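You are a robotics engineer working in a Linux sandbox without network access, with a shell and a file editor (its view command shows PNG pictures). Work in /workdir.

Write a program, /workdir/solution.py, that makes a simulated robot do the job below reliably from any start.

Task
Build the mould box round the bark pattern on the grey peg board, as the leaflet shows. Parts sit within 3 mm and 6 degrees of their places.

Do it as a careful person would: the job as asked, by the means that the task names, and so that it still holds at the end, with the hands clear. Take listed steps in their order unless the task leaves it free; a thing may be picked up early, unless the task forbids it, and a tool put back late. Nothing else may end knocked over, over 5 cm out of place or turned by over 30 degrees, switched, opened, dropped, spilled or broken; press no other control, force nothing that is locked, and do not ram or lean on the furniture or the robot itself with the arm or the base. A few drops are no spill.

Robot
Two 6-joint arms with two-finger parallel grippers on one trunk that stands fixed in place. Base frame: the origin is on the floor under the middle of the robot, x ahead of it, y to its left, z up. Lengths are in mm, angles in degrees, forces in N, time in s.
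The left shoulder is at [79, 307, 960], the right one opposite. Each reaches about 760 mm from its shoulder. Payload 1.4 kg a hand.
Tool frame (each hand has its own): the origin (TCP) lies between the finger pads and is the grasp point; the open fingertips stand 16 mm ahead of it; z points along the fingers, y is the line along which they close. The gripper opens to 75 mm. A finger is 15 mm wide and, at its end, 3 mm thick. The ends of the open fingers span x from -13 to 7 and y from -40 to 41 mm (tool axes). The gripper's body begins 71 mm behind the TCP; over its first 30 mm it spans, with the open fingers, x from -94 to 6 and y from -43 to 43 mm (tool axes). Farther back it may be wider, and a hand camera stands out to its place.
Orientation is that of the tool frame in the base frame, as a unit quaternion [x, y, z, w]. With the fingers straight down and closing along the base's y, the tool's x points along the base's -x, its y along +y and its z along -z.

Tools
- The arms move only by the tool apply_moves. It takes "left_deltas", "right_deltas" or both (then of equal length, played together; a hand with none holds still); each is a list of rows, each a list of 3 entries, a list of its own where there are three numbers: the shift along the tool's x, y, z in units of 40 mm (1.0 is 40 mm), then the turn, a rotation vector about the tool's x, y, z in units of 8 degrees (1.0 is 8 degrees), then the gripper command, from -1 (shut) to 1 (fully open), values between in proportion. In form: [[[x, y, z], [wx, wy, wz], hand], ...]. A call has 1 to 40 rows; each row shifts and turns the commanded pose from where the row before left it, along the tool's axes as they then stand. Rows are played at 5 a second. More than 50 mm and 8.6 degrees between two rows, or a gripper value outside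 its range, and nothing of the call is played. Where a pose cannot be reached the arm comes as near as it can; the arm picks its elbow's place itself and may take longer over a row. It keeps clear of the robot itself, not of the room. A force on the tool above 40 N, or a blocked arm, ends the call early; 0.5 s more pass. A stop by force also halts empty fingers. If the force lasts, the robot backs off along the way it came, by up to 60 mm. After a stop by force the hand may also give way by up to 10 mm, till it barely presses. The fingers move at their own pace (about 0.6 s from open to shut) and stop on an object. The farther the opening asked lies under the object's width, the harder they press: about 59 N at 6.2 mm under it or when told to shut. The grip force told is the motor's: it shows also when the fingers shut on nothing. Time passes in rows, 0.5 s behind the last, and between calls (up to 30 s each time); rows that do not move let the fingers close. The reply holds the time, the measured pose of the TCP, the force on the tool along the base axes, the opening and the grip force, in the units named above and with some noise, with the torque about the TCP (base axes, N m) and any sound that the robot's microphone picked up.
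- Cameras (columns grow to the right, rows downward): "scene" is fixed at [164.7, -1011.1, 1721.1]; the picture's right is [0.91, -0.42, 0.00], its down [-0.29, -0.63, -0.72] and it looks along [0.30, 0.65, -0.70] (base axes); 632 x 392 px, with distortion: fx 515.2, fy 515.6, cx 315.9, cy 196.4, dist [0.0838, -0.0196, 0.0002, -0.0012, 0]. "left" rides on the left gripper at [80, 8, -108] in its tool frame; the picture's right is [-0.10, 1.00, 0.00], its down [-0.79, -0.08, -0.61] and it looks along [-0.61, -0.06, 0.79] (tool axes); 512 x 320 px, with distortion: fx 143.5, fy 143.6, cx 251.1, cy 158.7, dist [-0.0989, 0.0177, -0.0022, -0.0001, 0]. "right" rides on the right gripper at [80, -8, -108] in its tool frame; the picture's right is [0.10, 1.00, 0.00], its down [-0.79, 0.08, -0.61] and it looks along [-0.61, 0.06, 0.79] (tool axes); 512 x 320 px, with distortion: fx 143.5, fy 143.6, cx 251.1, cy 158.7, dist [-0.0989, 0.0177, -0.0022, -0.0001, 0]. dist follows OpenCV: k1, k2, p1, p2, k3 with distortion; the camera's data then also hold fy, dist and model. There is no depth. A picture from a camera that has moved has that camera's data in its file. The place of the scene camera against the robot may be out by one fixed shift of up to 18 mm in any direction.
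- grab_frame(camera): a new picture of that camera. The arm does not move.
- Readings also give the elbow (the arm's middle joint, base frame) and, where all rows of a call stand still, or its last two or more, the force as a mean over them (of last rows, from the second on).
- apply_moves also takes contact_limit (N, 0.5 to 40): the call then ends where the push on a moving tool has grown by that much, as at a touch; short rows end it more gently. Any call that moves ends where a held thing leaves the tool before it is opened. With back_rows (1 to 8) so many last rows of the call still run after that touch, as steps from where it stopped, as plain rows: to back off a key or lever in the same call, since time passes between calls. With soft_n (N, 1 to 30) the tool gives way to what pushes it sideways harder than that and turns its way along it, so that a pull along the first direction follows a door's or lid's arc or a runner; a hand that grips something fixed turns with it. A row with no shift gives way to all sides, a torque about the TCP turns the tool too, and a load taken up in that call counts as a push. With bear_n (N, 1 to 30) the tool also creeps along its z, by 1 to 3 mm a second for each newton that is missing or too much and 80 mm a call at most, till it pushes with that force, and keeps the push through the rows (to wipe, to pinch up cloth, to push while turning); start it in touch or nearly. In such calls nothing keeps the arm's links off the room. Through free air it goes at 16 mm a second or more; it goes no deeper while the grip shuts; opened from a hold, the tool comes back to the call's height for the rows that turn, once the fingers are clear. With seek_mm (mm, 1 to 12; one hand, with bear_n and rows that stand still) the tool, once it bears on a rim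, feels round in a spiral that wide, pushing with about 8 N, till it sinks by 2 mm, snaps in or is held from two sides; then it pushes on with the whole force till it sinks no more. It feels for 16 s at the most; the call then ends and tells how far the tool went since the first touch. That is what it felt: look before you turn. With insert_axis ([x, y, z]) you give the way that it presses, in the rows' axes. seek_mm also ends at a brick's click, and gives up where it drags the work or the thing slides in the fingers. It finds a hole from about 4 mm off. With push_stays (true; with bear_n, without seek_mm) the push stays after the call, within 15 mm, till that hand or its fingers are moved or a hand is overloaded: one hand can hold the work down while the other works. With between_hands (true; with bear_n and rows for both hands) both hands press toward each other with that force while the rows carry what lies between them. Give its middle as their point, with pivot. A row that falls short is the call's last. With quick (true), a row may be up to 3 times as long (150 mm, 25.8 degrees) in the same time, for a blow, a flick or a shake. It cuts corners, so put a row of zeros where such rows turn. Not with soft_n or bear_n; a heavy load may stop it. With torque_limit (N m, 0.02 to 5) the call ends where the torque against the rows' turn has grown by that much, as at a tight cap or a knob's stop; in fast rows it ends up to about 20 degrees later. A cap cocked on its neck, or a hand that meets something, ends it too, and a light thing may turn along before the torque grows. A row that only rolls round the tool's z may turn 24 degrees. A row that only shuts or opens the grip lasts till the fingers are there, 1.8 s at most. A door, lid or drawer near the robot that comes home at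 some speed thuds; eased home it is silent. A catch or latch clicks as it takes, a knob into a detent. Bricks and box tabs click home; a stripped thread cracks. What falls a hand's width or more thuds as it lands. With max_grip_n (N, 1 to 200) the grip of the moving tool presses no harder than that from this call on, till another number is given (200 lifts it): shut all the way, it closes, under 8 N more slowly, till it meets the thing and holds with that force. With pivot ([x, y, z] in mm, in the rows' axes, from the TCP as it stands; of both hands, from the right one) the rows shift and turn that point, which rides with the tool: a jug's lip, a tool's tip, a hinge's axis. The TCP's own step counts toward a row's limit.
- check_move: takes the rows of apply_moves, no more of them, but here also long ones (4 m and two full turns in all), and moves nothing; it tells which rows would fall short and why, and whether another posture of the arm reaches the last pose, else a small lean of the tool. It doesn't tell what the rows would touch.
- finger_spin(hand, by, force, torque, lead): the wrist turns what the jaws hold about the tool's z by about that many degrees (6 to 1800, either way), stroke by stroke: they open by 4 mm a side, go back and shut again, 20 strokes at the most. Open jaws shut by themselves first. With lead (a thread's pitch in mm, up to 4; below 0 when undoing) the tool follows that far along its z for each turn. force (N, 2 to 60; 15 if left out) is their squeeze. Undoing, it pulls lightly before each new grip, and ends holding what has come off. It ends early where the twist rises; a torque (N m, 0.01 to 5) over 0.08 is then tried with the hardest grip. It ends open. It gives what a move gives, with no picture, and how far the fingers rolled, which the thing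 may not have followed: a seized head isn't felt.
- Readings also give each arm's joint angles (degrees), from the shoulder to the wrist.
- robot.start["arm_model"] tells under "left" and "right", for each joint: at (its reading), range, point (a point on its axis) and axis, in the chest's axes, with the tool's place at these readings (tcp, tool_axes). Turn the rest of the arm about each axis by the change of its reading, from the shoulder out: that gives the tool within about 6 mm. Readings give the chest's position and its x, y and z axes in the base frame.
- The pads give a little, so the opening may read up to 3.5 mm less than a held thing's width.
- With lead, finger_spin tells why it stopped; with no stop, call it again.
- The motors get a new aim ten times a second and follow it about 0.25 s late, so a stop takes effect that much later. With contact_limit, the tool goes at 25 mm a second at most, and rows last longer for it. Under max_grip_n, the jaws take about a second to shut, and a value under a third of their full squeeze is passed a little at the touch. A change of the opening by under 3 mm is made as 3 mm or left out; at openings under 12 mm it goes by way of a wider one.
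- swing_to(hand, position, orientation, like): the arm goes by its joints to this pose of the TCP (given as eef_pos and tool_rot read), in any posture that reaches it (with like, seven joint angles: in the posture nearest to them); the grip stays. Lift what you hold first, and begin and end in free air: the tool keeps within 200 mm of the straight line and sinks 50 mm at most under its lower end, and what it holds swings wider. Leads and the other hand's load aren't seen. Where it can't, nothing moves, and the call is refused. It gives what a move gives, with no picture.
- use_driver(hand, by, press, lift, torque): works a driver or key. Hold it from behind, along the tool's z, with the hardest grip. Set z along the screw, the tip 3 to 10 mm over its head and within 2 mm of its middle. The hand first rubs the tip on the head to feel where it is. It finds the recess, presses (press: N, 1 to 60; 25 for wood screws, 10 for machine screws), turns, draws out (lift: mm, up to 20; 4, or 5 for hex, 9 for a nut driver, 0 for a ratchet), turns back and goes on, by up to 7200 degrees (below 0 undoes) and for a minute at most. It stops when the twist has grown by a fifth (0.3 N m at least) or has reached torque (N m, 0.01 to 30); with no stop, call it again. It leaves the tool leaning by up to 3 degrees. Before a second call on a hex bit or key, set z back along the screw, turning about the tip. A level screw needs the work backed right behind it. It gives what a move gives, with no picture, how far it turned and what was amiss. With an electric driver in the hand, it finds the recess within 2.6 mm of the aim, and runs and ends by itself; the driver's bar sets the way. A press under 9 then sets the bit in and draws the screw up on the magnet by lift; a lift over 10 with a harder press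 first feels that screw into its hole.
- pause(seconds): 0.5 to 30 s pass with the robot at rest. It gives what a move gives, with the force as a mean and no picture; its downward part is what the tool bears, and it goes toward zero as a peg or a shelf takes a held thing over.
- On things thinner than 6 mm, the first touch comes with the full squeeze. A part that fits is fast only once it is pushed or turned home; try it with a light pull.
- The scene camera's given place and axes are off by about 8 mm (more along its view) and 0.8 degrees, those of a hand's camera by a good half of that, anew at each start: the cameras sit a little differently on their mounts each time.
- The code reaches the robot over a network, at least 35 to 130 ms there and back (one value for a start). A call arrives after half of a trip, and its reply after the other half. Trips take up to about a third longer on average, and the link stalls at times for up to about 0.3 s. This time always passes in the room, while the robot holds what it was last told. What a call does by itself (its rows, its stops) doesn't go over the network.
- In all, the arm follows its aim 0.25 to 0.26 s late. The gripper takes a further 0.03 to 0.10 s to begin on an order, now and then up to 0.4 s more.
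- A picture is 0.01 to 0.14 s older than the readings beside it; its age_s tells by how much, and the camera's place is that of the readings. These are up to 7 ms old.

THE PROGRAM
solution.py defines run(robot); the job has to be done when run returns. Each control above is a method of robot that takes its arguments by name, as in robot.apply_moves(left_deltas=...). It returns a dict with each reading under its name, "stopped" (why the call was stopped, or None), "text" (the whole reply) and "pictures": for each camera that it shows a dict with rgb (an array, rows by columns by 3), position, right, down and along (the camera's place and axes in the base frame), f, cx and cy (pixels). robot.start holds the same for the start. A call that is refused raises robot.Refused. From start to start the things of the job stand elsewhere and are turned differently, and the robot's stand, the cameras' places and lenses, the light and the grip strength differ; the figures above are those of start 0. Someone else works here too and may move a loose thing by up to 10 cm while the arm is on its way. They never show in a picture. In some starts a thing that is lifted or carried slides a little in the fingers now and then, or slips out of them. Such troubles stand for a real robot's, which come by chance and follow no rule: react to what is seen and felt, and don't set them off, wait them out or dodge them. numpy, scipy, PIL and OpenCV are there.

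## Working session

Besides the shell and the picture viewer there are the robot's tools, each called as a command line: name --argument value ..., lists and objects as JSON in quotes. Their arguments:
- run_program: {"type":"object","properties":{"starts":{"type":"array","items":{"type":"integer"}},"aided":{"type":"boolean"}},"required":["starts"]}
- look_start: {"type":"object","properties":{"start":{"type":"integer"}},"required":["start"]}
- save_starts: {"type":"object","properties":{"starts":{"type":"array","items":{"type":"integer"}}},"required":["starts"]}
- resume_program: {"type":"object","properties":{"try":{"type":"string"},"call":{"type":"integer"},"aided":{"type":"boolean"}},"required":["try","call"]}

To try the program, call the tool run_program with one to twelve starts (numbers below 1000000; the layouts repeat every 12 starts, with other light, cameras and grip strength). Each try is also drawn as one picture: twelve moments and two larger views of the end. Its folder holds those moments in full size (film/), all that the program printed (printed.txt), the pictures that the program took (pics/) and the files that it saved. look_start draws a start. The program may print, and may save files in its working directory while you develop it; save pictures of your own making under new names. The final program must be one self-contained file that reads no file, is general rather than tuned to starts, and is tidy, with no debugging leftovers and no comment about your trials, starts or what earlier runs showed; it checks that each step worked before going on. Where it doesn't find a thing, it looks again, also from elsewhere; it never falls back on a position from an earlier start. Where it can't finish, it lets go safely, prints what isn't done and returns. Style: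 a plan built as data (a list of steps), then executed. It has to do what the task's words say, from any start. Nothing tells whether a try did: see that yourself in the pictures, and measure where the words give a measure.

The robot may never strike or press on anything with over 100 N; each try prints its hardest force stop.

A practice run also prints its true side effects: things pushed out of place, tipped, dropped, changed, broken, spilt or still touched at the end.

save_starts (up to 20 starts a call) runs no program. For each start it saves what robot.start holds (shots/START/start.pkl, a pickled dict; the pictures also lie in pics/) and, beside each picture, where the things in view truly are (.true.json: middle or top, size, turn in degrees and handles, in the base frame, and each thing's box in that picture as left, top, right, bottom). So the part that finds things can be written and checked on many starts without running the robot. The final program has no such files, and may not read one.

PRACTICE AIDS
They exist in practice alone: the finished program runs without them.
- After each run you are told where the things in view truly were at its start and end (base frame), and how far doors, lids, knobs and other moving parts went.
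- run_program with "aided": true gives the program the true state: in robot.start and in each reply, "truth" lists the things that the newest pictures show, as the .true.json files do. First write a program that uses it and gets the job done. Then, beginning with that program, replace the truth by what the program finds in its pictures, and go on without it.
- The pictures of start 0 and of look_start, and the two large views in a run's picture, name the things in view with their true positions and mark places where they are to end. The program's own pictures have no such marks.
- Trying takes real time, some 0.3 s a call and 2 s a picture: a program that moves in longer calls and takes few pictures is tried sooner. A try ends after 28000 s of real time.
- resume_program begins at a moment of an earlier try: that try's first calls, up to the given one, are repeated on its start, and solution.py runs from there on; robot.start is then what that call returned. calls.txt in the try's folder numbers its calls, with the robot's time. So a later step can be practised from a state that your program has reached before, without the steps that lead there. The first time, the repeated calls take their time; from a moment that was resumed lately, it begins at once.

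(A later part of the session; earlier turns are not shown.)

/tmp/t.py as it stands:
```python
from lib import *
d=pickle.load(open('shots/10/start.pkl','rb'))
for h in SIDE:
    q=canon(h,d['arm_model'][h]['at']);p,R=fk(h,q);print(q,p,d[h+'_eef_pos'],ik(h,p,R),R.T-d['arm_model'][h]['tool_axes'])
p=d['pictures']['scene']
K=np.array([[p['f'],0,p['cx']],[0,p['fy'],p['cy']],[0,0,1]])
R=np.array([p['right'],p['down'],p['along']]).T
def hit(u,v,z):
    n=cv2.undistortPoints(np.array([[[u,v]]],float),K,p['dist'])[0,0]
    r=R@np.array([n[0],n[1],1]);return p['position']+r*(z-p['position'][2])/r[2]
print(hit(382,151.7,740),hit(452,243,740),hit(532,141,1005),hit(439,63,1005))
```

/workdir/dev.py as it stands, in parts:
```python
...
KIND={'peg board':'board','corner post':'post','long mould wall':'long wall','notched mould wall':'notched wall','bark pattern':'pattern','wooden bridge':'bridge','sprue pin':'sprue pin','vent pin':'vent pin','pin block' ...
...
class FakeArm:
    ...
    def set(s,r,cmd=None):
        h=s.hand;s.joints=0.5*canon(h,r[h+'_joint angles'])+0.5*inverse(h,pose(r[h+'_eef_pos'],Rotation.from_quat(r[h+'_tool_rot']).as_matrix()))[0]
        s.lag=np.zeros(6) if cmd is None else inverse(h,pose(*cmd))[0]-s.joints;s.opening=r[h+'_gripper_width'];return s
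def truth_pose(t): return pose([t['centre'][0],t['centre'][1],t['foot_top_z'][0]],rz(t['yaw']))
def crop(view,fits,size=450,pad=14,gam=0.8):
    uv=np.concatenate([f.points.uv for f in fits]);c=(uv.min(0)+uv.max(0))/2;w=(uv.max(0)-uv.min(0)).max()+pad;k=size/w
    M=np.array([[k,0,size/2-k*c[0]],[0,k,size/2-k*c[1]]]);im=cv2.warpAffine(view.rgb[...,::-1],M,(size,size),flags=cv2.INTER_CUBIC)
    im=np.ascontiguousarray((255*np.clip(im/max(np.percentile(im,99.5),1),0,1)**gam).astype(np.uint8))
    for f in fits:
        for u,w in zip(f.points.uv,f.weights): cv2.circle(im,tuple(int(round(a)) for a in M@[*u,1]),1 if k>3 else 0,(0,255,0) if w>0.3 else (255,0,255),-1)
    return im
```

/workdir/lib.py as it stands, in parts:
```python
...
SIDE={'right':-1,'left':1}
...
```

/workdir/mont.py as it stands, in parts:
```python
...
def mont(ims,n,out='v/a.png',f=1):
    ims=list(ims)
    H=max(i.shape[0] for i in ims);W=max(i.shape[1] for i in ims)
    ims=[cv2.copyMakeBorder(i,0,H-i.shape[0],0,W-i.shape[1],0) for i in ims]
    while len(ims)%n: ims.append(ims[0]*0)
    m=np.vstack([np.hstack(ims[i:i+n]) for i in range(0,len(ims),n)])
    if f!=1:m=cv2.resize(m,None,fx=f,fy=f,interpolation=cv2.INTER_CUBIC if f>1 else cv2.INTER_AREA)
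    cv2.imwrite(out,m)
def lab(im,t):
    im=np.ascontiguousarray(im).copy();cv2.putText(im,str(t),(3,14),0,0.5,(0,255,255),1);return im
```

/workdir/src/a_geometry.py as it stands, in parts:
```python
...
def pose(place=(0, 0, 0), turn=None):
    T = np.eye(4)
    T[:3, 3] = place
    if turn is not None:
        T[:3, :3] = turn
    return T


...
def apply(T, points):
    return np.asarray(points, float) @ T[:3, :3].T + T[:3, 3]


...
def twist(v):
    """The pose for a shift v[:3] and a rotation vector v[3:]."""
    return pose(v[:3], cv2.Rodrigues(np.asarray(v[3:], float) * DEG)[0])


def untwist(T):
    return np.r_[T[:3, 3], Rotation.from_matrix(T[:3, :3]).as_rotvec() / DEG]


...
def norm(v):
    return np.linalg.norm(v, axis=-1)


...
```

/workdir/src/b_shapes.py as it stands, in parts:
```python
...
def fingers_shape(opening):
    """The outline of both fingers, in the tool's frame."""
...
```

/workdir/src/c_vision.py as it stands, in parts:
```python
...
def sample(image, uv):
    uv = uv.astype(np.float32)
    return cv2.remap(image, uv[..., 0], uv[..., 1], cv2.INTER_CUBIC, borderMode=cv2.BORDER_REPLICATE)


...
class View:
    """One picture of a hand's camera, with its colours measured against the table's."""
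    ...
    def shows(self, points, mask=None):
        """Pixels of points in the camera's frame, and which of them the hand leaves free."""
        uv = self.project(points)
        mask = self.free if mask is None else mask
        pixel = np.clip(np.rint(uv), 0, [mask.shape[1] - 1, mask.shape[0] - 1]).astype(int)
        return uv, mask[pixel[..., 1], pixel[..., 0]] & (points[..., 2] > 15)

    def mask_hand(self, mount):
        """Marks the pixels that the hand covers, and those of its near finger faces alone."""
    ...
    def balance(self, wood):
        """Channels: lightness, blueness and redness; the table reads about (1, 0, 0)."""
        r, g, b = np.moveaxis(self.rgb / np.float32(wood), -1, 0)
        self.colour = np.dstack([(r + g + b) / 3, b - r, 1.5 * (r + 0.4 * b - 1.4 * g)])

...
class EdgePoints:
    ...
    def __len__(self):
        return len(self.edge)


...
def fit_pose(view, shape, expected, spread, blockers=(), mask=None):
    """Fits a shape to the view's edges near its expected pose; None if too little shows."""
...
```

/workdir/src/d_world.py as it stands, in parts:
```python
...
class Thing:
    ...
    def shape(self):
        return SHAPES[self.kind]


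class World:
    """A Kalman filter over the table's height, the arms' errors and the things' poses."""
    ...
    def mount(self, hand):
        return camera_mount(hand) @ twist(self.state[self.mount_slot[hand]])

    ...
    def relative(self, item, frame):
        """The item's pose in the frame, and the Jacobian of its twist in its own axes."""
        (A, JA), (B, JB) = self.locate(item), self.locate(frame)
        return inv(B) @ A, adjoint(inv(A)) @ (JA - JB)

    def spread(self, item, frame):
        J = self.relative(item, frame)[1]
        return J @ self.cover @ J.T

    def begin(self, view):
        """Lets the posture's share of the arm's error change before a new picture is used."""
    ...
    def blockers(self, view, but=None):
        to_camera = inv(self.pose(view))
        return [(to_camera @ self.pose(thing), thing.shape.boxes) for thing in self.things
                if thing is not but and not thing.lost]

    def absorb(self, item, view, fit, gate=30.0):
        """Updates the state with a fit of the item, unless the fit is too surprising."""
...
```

```bash
cd /workdir && cat dev.py mont.py lib.py e1.py; cat shots/0/*.true.json 2>/dev/null | head -c 3000; ls shots/0 shots/0/pics
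```

```text
import sys,glob,pickle,time,json
exec(''.join(open(f).read() for f in sorted(glob.glob('/workdir/src/*.py'))))
from mont import mont,lab
np.set_printoptions(precision=2,suppress=True,linewidth=170)
KIND={'peg board':'board','corner post':'post','long mould wall':'long wall','notched mould wall':'notched wall','bark pattern':'pattern','wooden bridge':'bridge','sprue pin':'sprue pin','vent pin':'vent pin','pin block':'pin block','wall rack':'rack'}
def canon(h,j):
    m=-SIDE[h];return np.array([m*j[0],j[1],j[3],j[4],m*(j[5]-90),m*j[6]])
class FakeArm:
    def __init__(s,h):s.hand=h
    def set(s,r,cmd=None):
        h=s.hand;s.joints=0.5*canon(h,r[h+'_joint angles'])+0.5*inverse(h,pose(r[h+'_eef_pos'],Rotation.from_quat(r[h+'_tool_rot']).as_matrix()))[0]
        s.lag=np.zeros(6) if cmd is None else inverse(h,pose(*cmd))[0]-s.joints;s.opening=r[h+'_gripper_width'];return s
def truth_pose(t): return pose([t['centre'][0],t['centre'][1],t['foot_top_z'][0]],rz(t['yaw']))
def crop(view,fits,size=450,pad=14,gam=0.8):
    uv=np.concatenate([f.points.uv for f in fits]);c=(uv.min(0)+uv.max(0))/2;w=(uv.max(0)-uv.min(0)).max()+pad;k=size/w
    M=np.array([[k,0,size/2-k*c[0]],[0,k,size/2-k*c[1]]]);im=cv2.warpAffine(view.rgb[...,::-1],M,(size,size),flags=cv2.INTER_CUBIC)
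    im=np.ascontiguousarray((255*np.clip(im/max(np.percentile(im,99.5),1),0,1)**gam).astype(np.uint8))
    for f in fits:
        for u,w in zip(f.points.uv,f.weights): cv2.circle(im,tuple(int(round(a)) for a in M@[*u,1]),1 if k>3 else 0,(0,255,0) if w>0.3 else (255,0,255),-1)
    return im
import sys,cv2,pickle,numpy as np
def mont(ims,n,out='v/a.png',f=1):
    ims=list(ims)
    H=max(i.shape[0] for i in ims);W=max(i.shape[1] for i in ims)
    ims=[cv2.copyMakeBorder(i,0,H-i.shape[0],0,W-i.shape[1],0) for i in ims]
    while len(ims)%n: ims.append(ims[0]*0)
    m=np.vstack([np.hstack(ims[i:i+n]) for i in range(0,len(ims),n)])
    if f!=1:m=cv2.resize(m,None,fx=f,fy=f,interpolation=cv2.INTER_CUBIC if f>1 else cv2.INTER_AREA)
    cv2.imwrite(out,m)
def lab(im,t):
    im=np.ascontiguousarray(im).copy();cv2.putText(im,str(t),(3,14),0,0.5,(0,255,255),1);return im
import numpy as np, cv2, pickle, time
from scipy.spatial.transform import Rotation as Rot
np.set_printoptions(precision=2,suppress=True,linewidth=170)
def rx(a):
    c,s=np.cos(np.radians(a)),np.sin(np.radians(a));return np.array([[1,0,0],[0,c,-s],[0,s,c]])
def ry(a):
    c,s=np.cos(np.radians(a)),np.sin(np.radians(a));return np.array([[c,0,s],[0,1,0],[-s,0,c]])
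def rz(a):
    c,s=np.cos(np.radians(a)),np.sin(np.radians(a));return np.array([[c,-s,0],[s,c,0],[0,0,1]])
def down(yaw,pitch=0): return rz(yaw)@ry(180-pitch)
SIDE={'right':-1,'left':1}
def canon(h,j):
    m=-SIDE[h];return np.array([m*j[0],j[1],j[3],j[4],m*(j[5]-90),m*j[6]])
def fk(h,q):
    R1=rz(q[0]);ez=np.array([0,0,1.])
    p=np.array([60,300*SIDE[h],960.])+R1@(np.array([20,0,0])+264*ry(q[1])@ez+252.24*ry(q[1]+q[2]-13.765)@ez+74*ry(q[1]+q[2]+q[3])@ez)
    R=R1@ry(q[1]+q[2]+q[3])@rx(q[4])@rz(q[5])
    return p+R@[44,0,166.3],R
def ik(h,p,R):
    W=np.asarray(p,float)-R@[44,0,166.3]-[60,300*SIDE[h],960.]
    a=np.degrees(np.arctan2(W[1],W[0]));M=rz(-a)@R
    th=np.degrees(np.arctan2(M[0,2],M[2,2]))%360;a5=np.degrees(np.arcsin(-M[1,2]));a6=np.degrees(np.arctan2(M[1,0],M[1,1]))
    r=np.hypot(W[0],W[1])-20-74*np.sin(np.radians(th));z=W[2]-74*np.cos(np.radians(th));d=np.hypot(r,z)
    c=(d*d-264**2-252.24**2)/(2*264*252.24);e=np.arccos(np.clip(c,-1,1))
    q2=np.degrees(np.arctan2(r,z)-np.arctan2(252.24*np.sin(e),264+252.24*np.cos(e)));q3=np.degrees(e)+13.765
    return np.array([a,q2,q3,th-q2-q3,a5,a6]),516.24-d
class Arm:
    def __init__(s,robot,h):
        s.r=robot;s.h=h;s.last=robot.start;s.verbose=True
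        s.p=np.array(robot.start[h+'_eef_pos'],float);s.R=Rot.from_quat(robot.start[h+'_tool_rot']).as_matrix();s.g=1
    def meas(s,o=None):
        o=o or s.last
        return np.array(o[s.h+'_eef_pos']),Rot.from_quat(o[s.h+'_tool_rot']).as_matrix()
    def go(s,p,R=None,g=None,step=40,still=0,**kw):
        if g is not None:s.g=g
        if R is None:R=s.R
        p=np.array(p,float)
        q,m=ik(s.h,p,R)
        if m<2 or abs(q[3])>87 or abs(q[5])>117: print('UNREACH',p,q,m);return None
        rv=Rot.from_matrix(s.R.T@R).as_rotvec()
        n=int(max(1,np.ceil(np.linalg.norm(p-s.p)/step),np.ceil(np.degrees(np.linalg.norm(rv))/8)))
        rows=[];Rc=s.R.copy()
        for i in range(n):
            rows.append([list(Rc.T@(p-s.p)/n/40),list(np.degrees(rv)/n/8),s.g])
            Rc=Rc@Rot.from_rotvec(rv/n).as_matrix()
        rows+=[[[0,0,0],[0,0,0],s.g]]*still
        o=s.r.apply_moves(**{s.h+'_deltas':rows},**kw)
        s.p=p;s.R=R;s.last=o
        pm,Rm=s.meas()
        if s.verbose: print('cmd',p,'err',pm-p,'rot',np.degrees(Rot.from_matrix(Rm@R.T).as_rotvec()),'dq',canon(s.h,o[s.h+'_joint angles'])-q,o['stopped'] or '',o[s.h+'_force'],o['clock'])
        return o
CAMP={'right':np.array([80,-8,-107.6]),'left':np.array([80,8,-107.6])}
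LOG=[]
def snap(a,tag=''):
    o=a.r.grab_frame(camera=a.h);p=o['pictures'][a.h]
    LOG.append(dict(h=a.h,tag=tag,pic=p,read={k:v for k,v in a.last.items() if k not in('pictures','text')},cmd=(a.p.copy(),a.R.copy()),truth=o.get('truth')))
    return p
def save(): pickle.dump(LOG,open('log.pkl','wb'))
def run(robot):
    a=Arm(robot,'right');b=Arm(robot,'left');a.verbose=b.verbose=False
    b.go([280,400,1030],down(0,15))
    for arm,p,yaw in ((a,[480,-380,900],0),(b,[400,150,930],-20)):
        arm.go(p,down(yaw,0))
        for g in (1,0.4,-0.2,-0.75,-1,1):
            arm.go(p,g=g,still=4);snap(arm,'fing')
    # the right hand seen by the left camera
    b.go([330,120,930],down(-75,45));a.go([380,-110,930],down(0,0),still=2)
    for yaw in (0,-45,-90,45,90):
        a.go([380,-110,930],down(yaw,0),still=2);b.last=a.last;snap(b,'hand')
    b.go([280,400,1030],down(0,15))
    a.verbose=True
    a.go([400,-330,900],down(0,10),g=-1)
    def show(t,o):
        a.last=o;p,R=a.meas();print(t,p,canon('right',o['right_joint angles']),o['right_force'],o['right_torque'],o['stopped'],o['clock'],[l for l in o['text'].split('\n') if ':' not in l or l.split(':')[0] not in o])
    q=Rot.from_matrix(down(0,10)).as_quat()
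    show('swing same',robot.swing_to(hand='right',position=[400,-330,900],orientation=list(q)))
    show('swing',robot.swing_to(hand='right',position=[440,-420,900],orientation=list(q)));a.p=np.array([440,-420,900.])
    a.go([440,-420,790]);a.go([440,-420,780],still=3)
    z=lambda d,n=1:[[list(a.R.T@[0,0,d/40]),[0,0,0],-1]]*n
    for lim in (3,6):
        show('touch',robot.apply_moves(right_deltas=z(-2,25),contact_limit=lim))
        show('still',robot.apply_moves(right_deltas=z(0,3)))
        for k in range(3): show('down3',robot.apply_moves(right_deltas=z(-3)+z(0,3)))
        for k in range(5): show('up4',robot.apply_moves(right_deltas=z(4)+z(0,3)))
        show('up15',robot.apply_moves(right_deltas=z(15)+z(0,3)))
    show('bear',robot.apply_moves(right_deltas=z(0,20),bear_n=5))
    show('still',robot.apply_moves(right_deltas=z(0,3)))
    show('up60',robot.apply_moves(right_deltas=z(30,2)+z(0,3)))
    print(robot.check_move(right_deltas=z(30,2))['text'])
    save()
shots/0:
pics
start.pkl

shots/0/pics:
000_left.json
000_left.png
000_left.true.json
000_right.json
000_right.png
000_right.true.json
000_scene.json
000_scene.png
000_scene.true.json
```

```bash
cd /workdir && cat shots/0/pics/000_scene.true.json | head -c 5000; echo; cat t.py; ls v runs/*
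```

```text
{"time_s": 0.0, "things": [{"name": "peg board", "centre": [482.0, -165.0, 762.0], "size": [210.0, 170.0, 44.0], "yaw": 96.0, "tilt": 0, "foot_top_z": [740.0, 784.0], "box": [252, 193, 350, 275]}, {"name": "corner post", "centre": [685.0, -340.0, 773.0], "size": [30.0, 30.0, 66.0], "yaw": -38.0, "tilt": 0, "foot_top_z": [740.0, 806.0], "box": [397, 235, 414, 264]}, {"name": "corner post", "centre": [657.0, -135.0, 773.0], "size": [30.0, 30.0, 66.0], "yaw": -63.0, "tilt": 0, "foot_top_z": [740.0, 806.0], "box": [348, 184, 364, 213]}, {"name": "corner post", "centre": [764.0, -420.0, 773.0], "size": [30.0, 30.0, 66.0], "yaw": 170.0, "tilt": 0, "foot_top_z": [740.0, 806.0], "box": [441, 247, 464, 277]}, {"name": "corner post", "centre": [414.0, -518.0, 773.0], "size": [30.0, 30.0, 66.0], "yaw": -83.0, "tilt": 0, "foot_top_z": [740.0, 806.0], "box": [326, 334, 346, 370]}, {"name": "long mould wall", "centre": [561.0, 221.0, 777.0], "size": [122.0, 9.0, 62.0], "yaw": -2.0, "tilt": 0, "foot_top_z": [746.0, 808.0], "box": [256, 120, 294, 147]}, {"name": "notched mould wall", "centre": [559.0, 171.0, 777.0], "size": [82.0, 9.0, 62.0], "yaw": -2.0, "tilt": 0, "foot_top_z": [746.0, 808.0], "box": [265, 131, 293, 148]}, {"name": "long mould wall", "centre": [558.0, 121.0, 777.0], "size": [122.0, 9.0, 62.0], "yaw": -2.0, "tilt": 0, "foot_top_z": [746.0, 808.0], "box": [269, 139, 306, 161]}, {"name": "notched mould wall", "centre": [556.0, 71.0, 777.0], "size": [82.0, 9.0, 62.0], "yaw": -2.0, "tilt": 0, "foot_top_z": [746.0, 808.0], "box": [277, 150, 306, 172]}, {"name": "bark pattern", "centre": [410.0, 51.0, 749.0], "size": [76.0, 52.0, 18.0], "yaw": 124.0, "tilt": 0, "foot_top_z": [740.0, 758.0]}, {"name": "wooden bridge", "centre": [397.0, -391.0, 750.0], "size": [164.0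, 24.0, 20.0], "yaw": 78.0, "tilt": 0, "foot_top_z": [740.0, 760.0], "box": [292, 280, 317, 349]}, {"name": "sprue pin", "centre": [698.0, -235.0, 774.0], "size": [22.0, 22.0, 68.0], "yaw": 170.0, "tilt": 0, "foot_top_z": [740.0, 808.0], "box": [384, 206, 394, 228]}, {"name": "vent pin", "centre": [501.0, -403.0, 779.0], "size": [14.0, 14.0, 68.0], "yaw": -109.0, "tilt": 0, "foot_top_z": [745.0, 813.0], "box": [346, 281, 352, 295]}, {"name": "silicone beaker", "centre": [465.0, 440.0, 918.0], "size": [57.0, 57.0, 80.0], "yaw": -90.0, "tilt": 0, "foot_top_z": [878.0, 958.0], "box": [206, 48, 227, 77]}, {"name": "air filter", "centre": [465.0, 365.0, 896.0], "size": [19.0, 19.0, 36.0], "yaw": -90.0, "tilt": 0, "foot_top_z": [878.0, 914.0]}, {"name": "blue pump valve", "centre": [555.0, 380.0, 905.0], "size": [27.0, 27.0, 54.0], "yaw": -90.0, "tilt": 0, "foot_top_z": [878.0, 931.0], "box": [247, 64, 257, 81]}]}
from dev import *
res=[];ims=[]
for s in range(24):
  d=pickle.load(open(f'shots/{s}/start.pkl','rb'))
  for h in SIDE:
    a=FakeArm(h).set(d);w=World();v=View(d['pictures'][h],a);v.balance(np.percentile(v.rgb[:200].reshape(-1,3),80,0));v.free=np.ones(v.rgb.shape[:2],bool)
    T,J=w.relative(a,v);f=fit_pose(v,fingers_shape(a.opening),T,J@w.cover@J.T)
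    w.absorb(a,v,f,1e9);res.append(np.r_[f.support,f.score,w.mount(h)[:3,3]-camera_mount(h)[:3,3],w.state[w.mount_slot[h]][3:],f.errors[f.weights>0.3].std()])
    if s<4:
        v.mask_hand(w.mount(h));v.rgb[...,0]+=40*~v.free;ims.append(lab(crop(v,[f],420),'%.2f'%f.support))
res=np.array(res);print(np.sort(res[:,0]));g=res[res[:,0]>0.6];print(len(g),g.mean(0),g.std(0))
mont(ims,4)
runs/002_start1:
pics

runs/003_start0:
calls.txt
film
film.png
pics
printed.txt
solution.py

runs/005_start10:
calls.txt
film
film.png
pics
printed.txt
solution.py

runs/006_start10:
calls.txt
film
film.png
log.pkl
pics
printed.txt
solution.py

runs/007_start19:
calls.txt
film
film.png
log.pkl
pics
printed.txt
solution.py

runs/007_start3:
calls.txt
film
film.png
log.pkl
pics
printed.txt
solution.py

runs/007_start7:
calls.txt
film
film.png
log.pkl
pics
printed.txt
solution.py

runs/008_start2:
calls.txt
film
film.png
log.pkl
pics
printed.txt
solution.py

v:
a.png
m0.png
m1.png
med_left.png
med_right.png
```

View /workdir/start0/pics/000_scene.png

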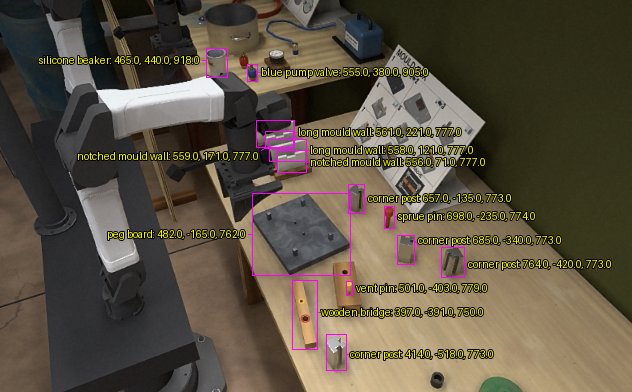

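```bash
cd /workdir && cat > t.py <<'E'
from dev import *
L=pickle.load(open('runs/006_start10/log.pkl','rb'))
print(len(L))
for i,e in enumerate(L): print(i,e['h'],e['tag'],np.round(e['cmd'][0]),[t['name'] for t in (e['truth'] or [])].__len__())
print(L[0]['truth'])
mont([lab(e['pic']['rgb'][...,::-1],f"{i} {e['tag']}") for i,e in enumerate(L)],4,f=0.8)
E
python3 t.py
```

```text
22
0 right b [ 395. -175.  908.] 0
1 right b [ 407. -148.  832.] 0
2 right b [ 417. -148.  792.] 0
3 right b [ 409. -143.  806.] 0
4 right b [ 464. -140.  808.] 0
5 right b [ 499. -140.  808.] 0
6 right b [ 520. -201.  827.] 0
7 right b [ 495. -205.  868.] 0
8 right post [ 618. -305.  836.] 0
9 right post [ 620. -305.  819.] 0
10 right post [ 630. -222.  829.] 0
11 right post [ 508. -431.  876.] 0
12 right pin [ 565. -477.  829.] 0
13 right post [ 458. -505.  827.] 0
14 right bridge [ 398. -465.  807.] 0
15 right bridge [ 393. -445.  802.] 0
16 right bridge [ 372. -442.  876.] 0
17 left pat [393.  -3. 876.] 0
18 left pat [433. -28. 797.] 0
19 left rack [522.  24. 826.] 0
20 left rack [525.  68. 836.] 0
21 left pat [393.  -3. 876.] 0
None
```

View /workdir/v/a.png

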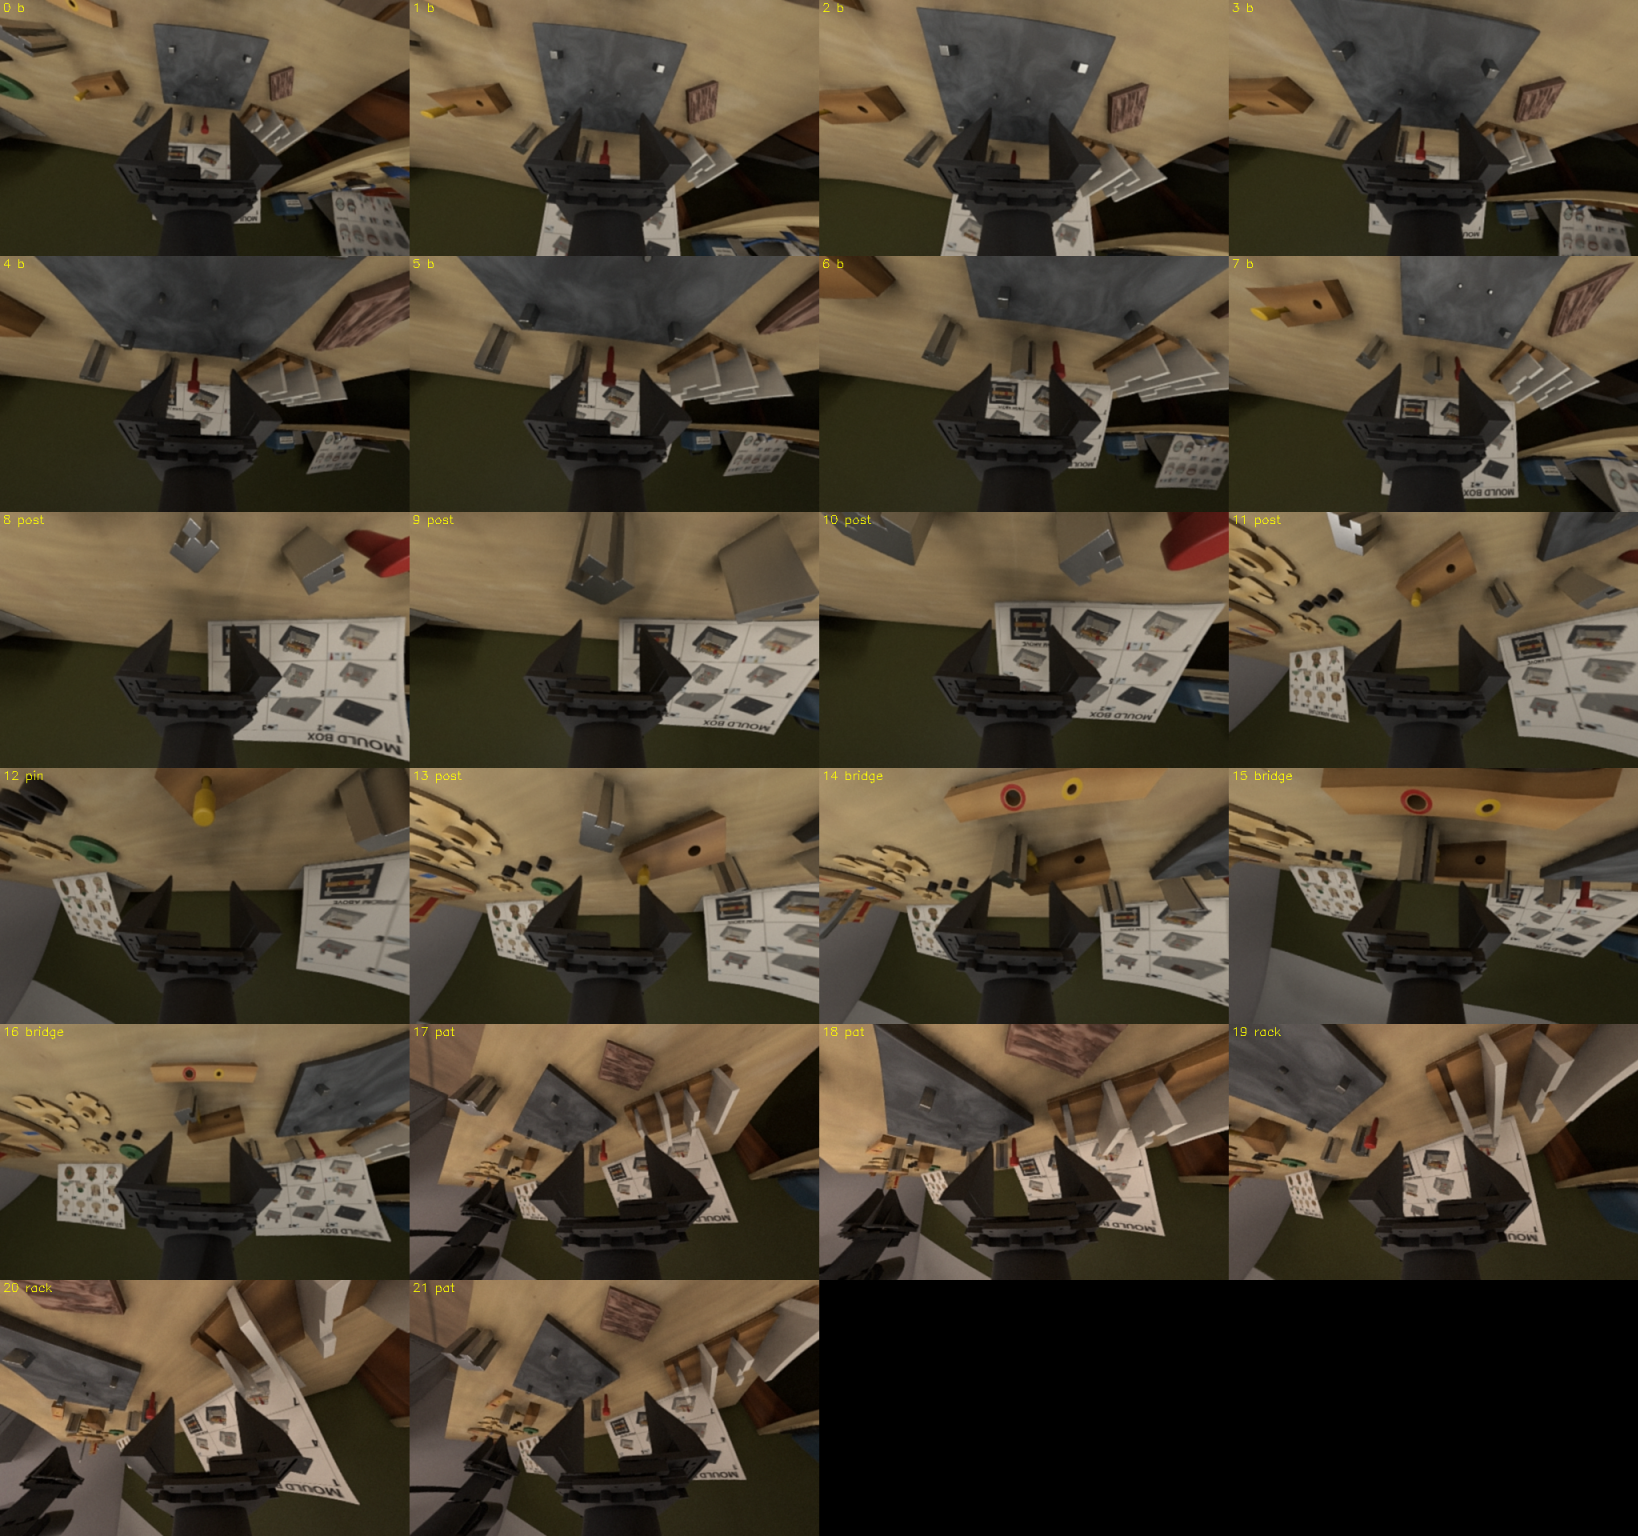

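```bash
cd /workdir && cat > t.py <<'E'
from dev import *
for s in (3,7,19):
    L=pickle.load(open(f'runs/007_start{s}/log.pkl','rb'))
    names={}
    for e in L:
        for t in e['truth'] or []: names.setdefault((t['name'],tuple(t['centre'])),t)
    for k,t in names.items(): print(s,k,t['size'],t['yaw'])
    print([ (e['h'][0],e['tag']) for e in L[:100:10]])
E
python3 t.py; cat runs/007_start3/solution.py | sed -n '/^def run/,$p'; sed -n '/^def run/,$p' runs/006_start10/solution.py | head -50; cat runs/006_start10/printed.txt | tail -30 | cut -c1-200
```

```text
3 ('peg board', (496.0, -110.0, 762.0)) [210.0, 170.0, 44.0] -89.0
3 ('corner post', (621.0, -148.0, 773.0)) [30.0, 30.0, 66.0] 70.0
3 ('corner post', (581.0, -403.0, 773.0)) [30.0, 30.0, 66.0] -100.0
3 ('corner post', (337.0, -133.0, 773.0)) [30.0, 30.0, 66.0] 45.0
3 ('corner post', (641.0, -213.0, 773.0)) [30.0, 30.0, 66.0] -37.0
3 ('long mould wall', (538.0, 222.0, 777.0)) [122.0, 9.0, 62.0] 1.0
3 ('notched mould wall', (539.0, 172.0, 777.0)) [82.0, 9.0, 62.0] 1.0
3 ('long mould wall', (539.0, 122.0, 777.0)) [122.0, 9.0, 62.0] 1.0
3 ('notched mould wall', (540.0, 72.0, 777.0)) [82.0, 9.0, 62.0] 1.0
3 ('bark pattern', (421.0, 227.0, 749.0)) [76.0, 52.0, 18.0] 175.0
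3 ('wooden bridge', (619.0, -276.0, 750.0)) [164.0, 24.0, 20.0] 171.0
3 ('sprue pin', (675.0, -26.0, 774.0)) [22.0, 22.0, 68.0] 11.0
3 ('vent pin', (431.0, -340.0, 779.0)) [14.0, 14.0, 68.0] -95.0
3 ('air filter', (415.0, 415.0, 896.0)) [19.0, 19.0, 36.0] -90.0
3 ('silicone beaker', (415.0, 490.0, 918.0)) [57.0, 57.0, 80.0] -90.0
3 ('pin block', (434.0, -311.0, 758.0)) [120.0, 50.0, 36.0] -95.0
3 ('wall rack', (539.0, 147.0, 750.0)) [194.0, 110.0, 20.0] -89.0
3 ('blue pump valve', (505.0, 430.0, 905.0)) [27.0, 27.0, 54.0] -90.0
3 ('mould box leaflet', (830.0, -90.0, 873.0)) [420.0, 193.0, 265.0] -94.0
3 ('small slotted disc', (436.0, -665.0, 752.0)) [91.0, 92.0, 24.0] -73.0
[('r', ''), ('r', ''), ('r', ''), ('r', ''), ('r', ''), ('l', ''), ('l', ''), ('l', ''), ('l', ''), ('l', '')]
7 ('peg board', (503.0, 24.0, 762.0)) [210.0, 170.0, 44.0] -91.0
7 ('corner post', (527.0, -129.0, 773.0)) [30.0, 30.0, 66.0] 44.0
7 ('corner post', (599.0, -372.0, 773.0)) [30.0, 30.0, 66.0] -171.0
7 ('corner post', (636.0, -78.0, 773.0)) [30.0, 30.0, 66.0] -147.0
7 ('corner post', (426.0, -120.0, 773.0)) [30.0, 30.0, 66.0] -38.0
7 ('long mould wall', (581.0, 338.0, 777.0)) [122.0, 9.0, 62.0] -9.0
7 ('notched mould wall', (572.0, 289.0, 777.0)) [82.0, 9.0, 62.0] -9.0
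7 ('long mould wall', (564.0, 239.0, 777.0)) [122.0, 9.0, 62.0] -9.0
7 ('notched mould wall', (556.0, 190.0, 777.0)) [82.0, 9.0, 62.0] -9.0
7 ('bark pattern', (428.0, 249.0, 749.0)) [76.0, 52.0, 18.0] 176.0
7 ('wooden bridge', (532.0, -247.0, 750.0)) [164.0, 24.0, 20.0] 73.0
7 ('sprue pin', (644.0, -131.0, 774.0)) [22.0, 22.0, 68.0] 131.0
7 ('vent pin', (415.0, -281.0, 779.0)) [14.0, 14.0, 68.0] -96.0
7 ('air filter', (415.0, 515.0, 896.0)) [19.0, 19.0, 36.0] -90.0
7 ('silicone beaker', (415.0, 590.0, 918.0)) [57.0, 57.0, 80.0] -90.0
7 ('pin block', (418.0, -251.0, 758.0)) [120.0, 50.0, 36.0] -96.0
7 ('blue pump valve', (505.0, 530.0, 905.0)) [27.0, 27.0, 54.0] -90.0
7 ('peg board', (478.0, 30.0, 762.0)) [210.0, 170.0, 44.0] -92.0
7 ('peg board', (451.0, 36.0, 762.0)) [210.0, 170.0, 44.0] -92.0
7 ('wall rack', (568.0, 264.0, 750.0)) [194.0, 110.0, 20.0] -99.0
7 ('small slotted disc', (436.0, -565.0, 752.0)) [91.0, 92.0, 24.0] -73.0
7 ('mould box leaflet', (800.0, -34.0, 873.0)) [420.0, 193.0, 265.0] -92.0
7 ('spacer tube', (528.0, -490.0, 750.0)) [24.0, 23.0, 20.0] -90.0
[('r', ''), ('r', ''), ('r', ''), ('r', ''), ('r', ''), ('l', ''), ('l', ''), ('l', ''), ('l', ''), ('l', '')]
19 ('peg board', (503.0, 24.0, 762.0)) [210.0, 170.0, 44.0] -92.0
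19 ('corner post', (527.0, -129.0, 773.0)) [30.0, 30.0, 66.0] 44.0
19 ('corner post', (598.0, -372.0, 773.0)) [30.0, 30.0, 66.0] -171.0
19 ('corner post', (636.0, -78.0, 773.0)) [30.0, 30.0, 66.0] -147.0
19 ('corner post', (426.0, -120.0, 773.0)) [30.0, 30.0, 66.0] -38.0
19 ('long mould wall', (581.0, 338.0, 777.0)) [122.0, 9.0, 62.0] -9.0
19 ('notched mould wall', (573.0, 288.0, 777.0)) [82.0, 9.0, 62.0] -9.0
19 ('long mould wall', (565.0, 239.0, 777.0)) [122.0, 9.0, 62.0] -9.0
19 ('notched mould wall', (556.0, 190.0, 777.0)) [82.0, 9.0, 62.0] -9.0
19 ('bark pattern', (428.0, 249.0, 749.0)) [76.0, 52.0, 18.0] 176.0
19 ('wooden bridge', (532.0, -248.0, 750.0)) [164.0, 24.0, 20.0] 73.0
19 ('sprue pin', (644.0, -131.0, 774.0)) [22.0, 22.0, 68.0] 131.0
19 ('vent pin', (415.0, -281.0, 779.0)) [14.0, 14.0, 68.0] -96.0
19 ('air filter', (416.0, 515.0, 896.0)) [19.0, 19.0, 36.0] -90.0
19 ('silicone beaker', (416.0, 590.0, 918.0)) [57.0, 57.0, 80.0] -90.0
19 ('pin block', (418.0, -251.0, 758.0)) [120.0, 50.0, 36.0] -96.0
19 ('blue pump valve', (506.0, 530.0, 905.0)) [27.0, 27.0, 54.0] -90.0
19 ('wall rack', (569.0, 264.0, 750.0)) [194.0, 110.0, 20.0] -99.0
19 ('small slotted disc', (436.0, -565.0, 752.0)) [91.0, 92.0, 24.0] -73.0
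19 ('mould box leaflet', (800.0, -35.0, 873.0)) [420.0, 193.0, 265.0] -92.0
19 ('spacer tube', (528.0, -490.0, 750.0)) [24.0, 23.0, 20.0] -90.0
[('r', ''), ('r', ''), ('r', ''), ('r', ''), ('r', ''), ('l', ''), ('l', ''), ('l', ''), ('l', ''), ('l', '')]
def run(robot):
    rng=np.random.default_rng(1)
    arms={h:Arm(robot,h) for h in SIDE}
    B=np.array([t for t in robot.start['truth'] if t['name']=='peg board'][0]['centre'])
    arms['left'].go([280,420,1030],down(0,15))
    arms['right'].go([250,-480,1030],down(0,15))
    for h in ('right','left'):
        a=arms[h];a.verbose=False;n=0
        home=a.p.copy()
        a.go([380,150*SIDE[h],1020],down(0,15))
        while n<30:
            yaw=rng.uniform(-100,100);pitch=rng.uniform(-10,45)
            R=down(yaw,pitch)@rx(rng.uniform(-20,20))
            p=np.array([B[0]+rng.uniform(-150,100),B[1]+rng.uniform(-150,150),rng.uniform(850,950)])
            q,m=ik(h,p,R)
            if m<8 or abs(q[3])>84 or abs(q[5])>110 or abs(q[4])>60: continue
            c=p+R@CAMP[h]
            if c[2]<880 or p[1]>200: continue
            d=R.T@(B-c);d/=np.linalg.norm(d)
            if d@[-0.45,0,0.89]<0.93: continue
            a.go(p,R,still=1);snap(a);n+=1
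            if n%6==0:
                for dp in ([0,0,12],[0,0,-12],[0,12,0],[0,-12,0]):
                    a.go(a.p+dp,still=1);snap(a,'small')
        a.go([380,150*SIDE[h],1020],down(0,15))
        a.go(home,down(0,15))
    LOG[0]['start']=robot.start
    save()
def run(robot):
    a=Arm(robot,'right');b=Arm(robot,'left');a.verbose=b.verbose=False
    b.go([330,330,1020],down(0,20))
    def cam(a,c,yaw,pitch,tag):
        R=down(yaw,pitch)
        if a.go(np.array(c)-R@CAMP[a.h],R,still=2): snap(a,tag)
    cam(a,[300,-200,1000],10,10,'b')
    cam(a,[330,-170,940],10,0,'b')
    cam(a,[340,-170,900],10,0,'b')
    cam(a,[300,-170,880],10,20,'b')
    cam(a,[340,-170,850],10,35,'b')
    cam(a,[375,-170,850],10,35,'b')
    cam(a,[400,-230,880],10,30,'b')
    cam(a,[400,-230,960],10,10,'b')
    cam(a,[500,-313,900],0,25,'post')
    cam(a,[490,-313,850],0,40,'post')
    cam(a,[500,-230,860],0,40,'post')
    cam(a,[400,-400,950],-20,20,'post')
    cam(a,[440,-440,860],-20,40,'pin')
    cam(a,[340,-470,880],-20,30,'post')
    cam(a,[280,-430,860],-20,30,'bridge')
    cam(a,[260,-430,810],-10,50,'bridge')
    cam(a,[260,-430,950],-10,20,'bridge')
    cam(b,[300,60,950],-30,20,'pat')
    cam(b,[330,40,850],-30,30,'pat')
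    cam(b,[420,70,900],-20,20,'rack')
    cam(b,[440,150,900],-40,25,'rack')
    cam(b,[300,60,950],-30,20,'pat')
    save()
```

```bash
cd /workdir && cat >> dev.py <<'E'
def truths(L):
    out={}
    for e in L:
        for t in e['truth'] or []:
            if t['name'] in KIND: out.setdefault((t['name'],tuple(np.round(np.array(t['centre'])/15))),t)
    return list(out.values())
def table_wood(w,v):
    g=np.stack(np.meshgrid(np.arange(380,700,8.),np.arange(-480,250,8.),[0.]),-1).reshape(-1,3)
    P=apply(w.relative(None,v)[0],g);uv,ok=v.shows(P)
    c=sample(v.rgb,uv[ok][None])[0];wt=1/norm(P[ok])**2
    k=(c[:,0]>1.08*c[:,1])&(c[:,1]>1.15*c[:,2])&(c[:,1]>0.72*c[:,0])
    c=c[k];l=c.sum(1);return np.median(c[l>np.percentile(l,40)],0)
E
cat > t.py <<'E'
from dev import *
s=int(sys.argv[1])
L=pickle.load(open(f'runs/007_start{s}/log.pkl','rb'))
rng=np.random.default_rng(0)
w=World();tr={}
arms={h:FakeArm(h) for h in SIDE}
for t in truths(L):
    th=w.add(KIND[t['name']],truth_pose(t)@twist(rng.normal(size=6)*[3,3,0,0,0,3]),[4,4,.3,.1,.1,4]);tr[th]=t
t0=time.time();stats={k:[] for k in SHAPES};keep=[]
for i,e in enumerate(L):
    h=e['h'];a=arms[h].set(e['read'],e['cmd']);v=View(e['pic'],a);w.begin(v)
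    v.mask_hand(w.mount(h));v.balance(table_wood(w,v))
    if i%50<2:
        f=fit_pose(v,fingers_shape(a.opening),w.relative(a,v)[0],w.spread(a,v),mask=np.ones_like(v.free));w.absorb(a,v,f,1e9);v.mask_hand(w.mount(h))
    for th in sorted(w.things,key=lambda t:-np.prod(t.shape.high-t.shape.low)):
        T=w.relative(th,v)[0]
        if norm(T[:3,3])>400 or not v.shows(apply(T,th.shape.middle))[1] and th.kind!='board':continue
        f=fit_pose(v,th.shape,T,w.spread(th,v),w.blockers(v,th))
        if f is None:continue
        ok=f.support>0.45 and w.absorb(th,v,f)
        stats[th.kind].append((f.support,f.score,w.surprise,ok,norm(T[:3,3]),len(f.points)));keep.append((th.kind,v,f,ok))
    if i in(0,1,2,5,10,49,50,51,55,99):
        print(i,'table %.1f'%w.table,' '.join(f"{t.kind[:3]}{np.round(norm(w.pose(t)[:2,3]-tr[t]['centre'][:2]),1)}" for t in w.things))
print(time.time()-t0)
for k,x in stats.items():
    x=np.array(x,float);print(k,len(x),'support',np.percentile(x[:,0],[10,50,90]),'score',np.percentile(x[:,1],[10,50,90]),'surprise',np.percentile(x[x[:,0]>.45,2],[50,90,99]),'ok',x[:,3].mean().round(2))
for t in w.things: print(t.kind,untwist(inv(truth_pose(tr[t]))@w.pose(t)),w.pose(t)[:3,3]-truth_pose(tr[t])[:3,3],np.sqrt(np.diag(w.spread(t,None))))
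for h in SIDE: print(w.state[w.arm_slot[h]].reshape(5,6),w.state[w.mount_slot[h]])
ims=[]
for k in SHAPES:
    if k=='board':continue
    c=sorted([x for x in keep if x[0]==k],key=lambda x:norm(x[2].pose[:3,3]))
    for x in [c[int(q*len(c))] for q in ((0,.05,.1,.2,.3,.4,.5,.6,.7,.8) if k=='post' else (0,.2,.6))]: ims.append(lab(crop(x[1],[x[2]],260),'%.2f %.2f d%d'%(x[2].support,x[2].score,norm(x[2].pose[:3,3]))))
mont(ims,6)
E
python3 t.py 3
```

```text
0 table 736.7 boa2.9 pos2.4 pos7.0 pos2.3 pos2.3 lon3.1 not2.0 lon4.7 not6.7 pat4.0 bri3.7 spr6.2 ven3.5 pin6.0 rac4.3
1 table 736.5 boa2.7 pos2.1 pos7.0 pos3.9 pos2.0 lon3.1 not2.0 lon4.7 not6.7 pat4.0 bri2.3 spr6.2 ven3.5 pin4.0 rac4.3
2 table 736.3 boa2.3 pos1.9 pos7.0 pos3.7 pos1.7 lon3.1 not2.0 lon4.7 not6.7 pat4.0 bri2.3 spr6.2 ven4.0 pin3.7 rac4.3
5 table 740.5 boa4.3 pos4.1 pos7.0 pos5.7 pos3.7 lon3.1 not2.0 lon4.7 not5.6 pat4.0 bri4.6 spr6.2 ven6.0 pin5.3 rac4.3
10 table 740.6 boa5.4 pos5.0 pos7.0 pos6.8 pos4.6 lon3.1 not2.0 lon4.7 not6.0 pat4.0 bri5.6 spr6.2 ven7.2 pin6.5 rac4.3
49 table 740.0 boa7.7 pos7.5 pos7.0 pos8.8 pos7.2 lon3.1 not4.4 lon5.1 not5.3 pat8.7 bri8.6 spr6.7 ven9.4 pin8.9 rac6.2
50 table 740.0 boa7.7 pos7.7 pos7.0 pos8.6 pos7.4 lon3.1 not4.1 lon4.7 not4.7 pat8.4 bri8.8 spr6.6 ven9.5 pin9.0 rac5.9
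51 table 739.9 boa7.7 pos7.6 pos7.0 pos8.7 pos7.3 lon3.1 not4.4 lon4.9 not4.9 pat8.6 bri8.7 spr6.6 ven9.4 pin8.9 rac6.1
55 table 739.1 boa7.6 pos7.8 pos7.0 pos8.4 pos7.6 lon3.2 not5.0 lon4.5 not4.0 pat8.1 bri9.0 spr6.7 ven9.5 pin9.1 rac5.6
99 table 737.9 boa7.7 pos8.4 pos7.0 pos8.3 pos8.3 lon3.8 not4.7 lon4.5 not3.3 pat7.1 bri9.7 spr6.8 ven10.1 pin9.6 rac5.0
11.101746082305908
board 99 support [0.68 0.77 0.83] score [0.62 0.66 0.7 ] surprise [ 3.22  7.75 13.11] ok 1.0
pattern 2 support [0.6  0.62 0.65] score [0.65 0.66 0.66] surprise [ 6.1   9.39 10.13] ok 1.0
post 162 support [0.52 0.62 0.72] score [0.47 0.54 0.67] surprise [ 3.53  8.63 13.96] ok 0.98
long wall 22 support [0.81 0.85 0.89] score [0.71 0.76 0.85] surprise [ 2.71  8.81 10.71] ok 1.0
notched wall 53 support [0.22 0.33 0.74] score [0.35 0.44 0.67] surprise [ 6.22 21.59 47.96] ok 0.36
bridge 23 support [0.56 0.64 0.69] score [0.58 0.61 0.65] surprise [ 5.07  7.82 10.2 ] ok 1.0
sprue pin 42 support [0.53 0.63 0.69] score [0.53 0.6  0.64] surprise [ 5.16  9.76 14.22] ok 1.0
vent pin 26 support [0.51 0.58 0.6 ] score [0.41 0.48 0.55] surprise [ 6.25 10.26 11.54] ok 1.0
pin block 35 support [0.79 0.84 0.89] score [0.68 0.72 0.75] surprise [ 4.41  8.47 13.76] ok 1.0
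rack 10 support [0.57 0.67 0.76] score [0.52 0.58 0.63] surprise [ 5.25 10.03 10.12] ok 1.0
board [ 3.6  -6.78  0.84 -0.13 -0.13 -0.56] [-6.72 -3.72  0.84] [0.42 0.32 0.1  0.04 0.03 0.05]
post [-7.52  3.77 -2.98 -0.14  0.13 -0.34] [-6.12 -5.77 -2.98] [0.51 0.35 0.12 0.08 0.07 0.21]
post [-6.98 -0.66 -2.12  0.    0.   -0.95] [ 0.56  6.98 -2.12] [4.  4.  0.3 0.1 0.1 4. ]
post [-7.51  3.45 -2.24 -0.14  0.24 -0.1 ] [-7.75 -2.87 -2.24] [0.34 0.32 0.14 0.04 0.04 0.07]
post [-1.8  -8.13 -2.4   0.06 -0.03  0.23] [-6.33 -5.41 -2.4 ] [0.38 0.53 0.15 0.08 0.08 0.23]
long wall [-3.27 -1.98 -1.85  0.04 -0.05 -0.56] [-3.23 -2.04 -1.85] [0.53 0.53 0.23 0.09 0.08 0.13]
notched wall [-4.14 -2.22 -1.7  -0.01  0.01 -0.63] [-4.1 -2.3 -1.7] [0.46 0.49 0.19 0.09 0.08 0.1 ]
long wall [-3.64 -2.56 -2.04 -0.01 -0.11 -0.54] [-3.6  -2.63 -2.04] [0.39 0.46 0.15 0.07 0.06 0.07]
notched wall [ -3.34   0.14  -1.96  -0.     0.03 -10.13] [-3.34  0.09 -1.96] [0.49 0.57 0.23 0.1  0.09 0.24]
pattern [ 5.69  4.19 -2.24  0.01  0.01 -0.22] [-6.03 -3.68 -2.24] [0.52 0.49 0.28 0.1  0.1  0.35]
bridge [ 6.69  7.06 -2.25  0.15 -0.16 -0.93] [-7.71 -5.92 -2.25] [0.35 0.52 0.15 0.09 0.05 0.06]
sprue pin [-5.27 -4.24 -3.96 -0.06 -0.09 -1.87] [-4.36 -5.17 -3.96] [0.39 0.55 0.15 0.07 0.09 1.46]
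vent pin [ 5.23 -8.65 -2.32 -0.01 -0.    4.35] [-9.07 -4.45 -2.32] [0.42 0.4  0.16 0.09 0.1  3.2 ]
pin block [ 4.81 -8.34 -2.32  0.06 -0.13 -0.73] [-8.73 -4.06 -2.32] [0.41 0.37 0.15 0.07 0.05 0.07]
rack [ 2.77 -4.11 -2.31 -0.07  0.21 -0.57] [-4.06 -2.84 -2.31] [0.47 0.4  0.18 0.08 0.08 0.1 ]
[[-0.07  0.63 -0.88  2.34  1.35 -1.84]
 [ 0.    0.01  0.07  0.3  -0.08  0.  ]
 [-0.19 -0.05 -0.01 -0.02 -0.05 -0.04]
 [ 0.    0.    0.    0.13  0.06  0.09]
 [ 0.01 -0.03 -0.06  0.18 -0.    0.03]] [-0.71  1.07 -2.67  0.04  0.    0.32]
[[-1.19 -0.27 -0.33  0.2  -2.07  0.15]
 [ 0.    0.04  0.09  0.19  0.33  0.  ]
 [-0.16 -0.06  0.01  0.01 -0.01 -0.02]
 [ 0.    0.    0.    0.11  0.07  0.17]
 [ 0.03  0.03  0.02 -0.05 -0.04 -0.08]] [ -3.38   1.   -11.32  -0.59   0.27   0.21]
```

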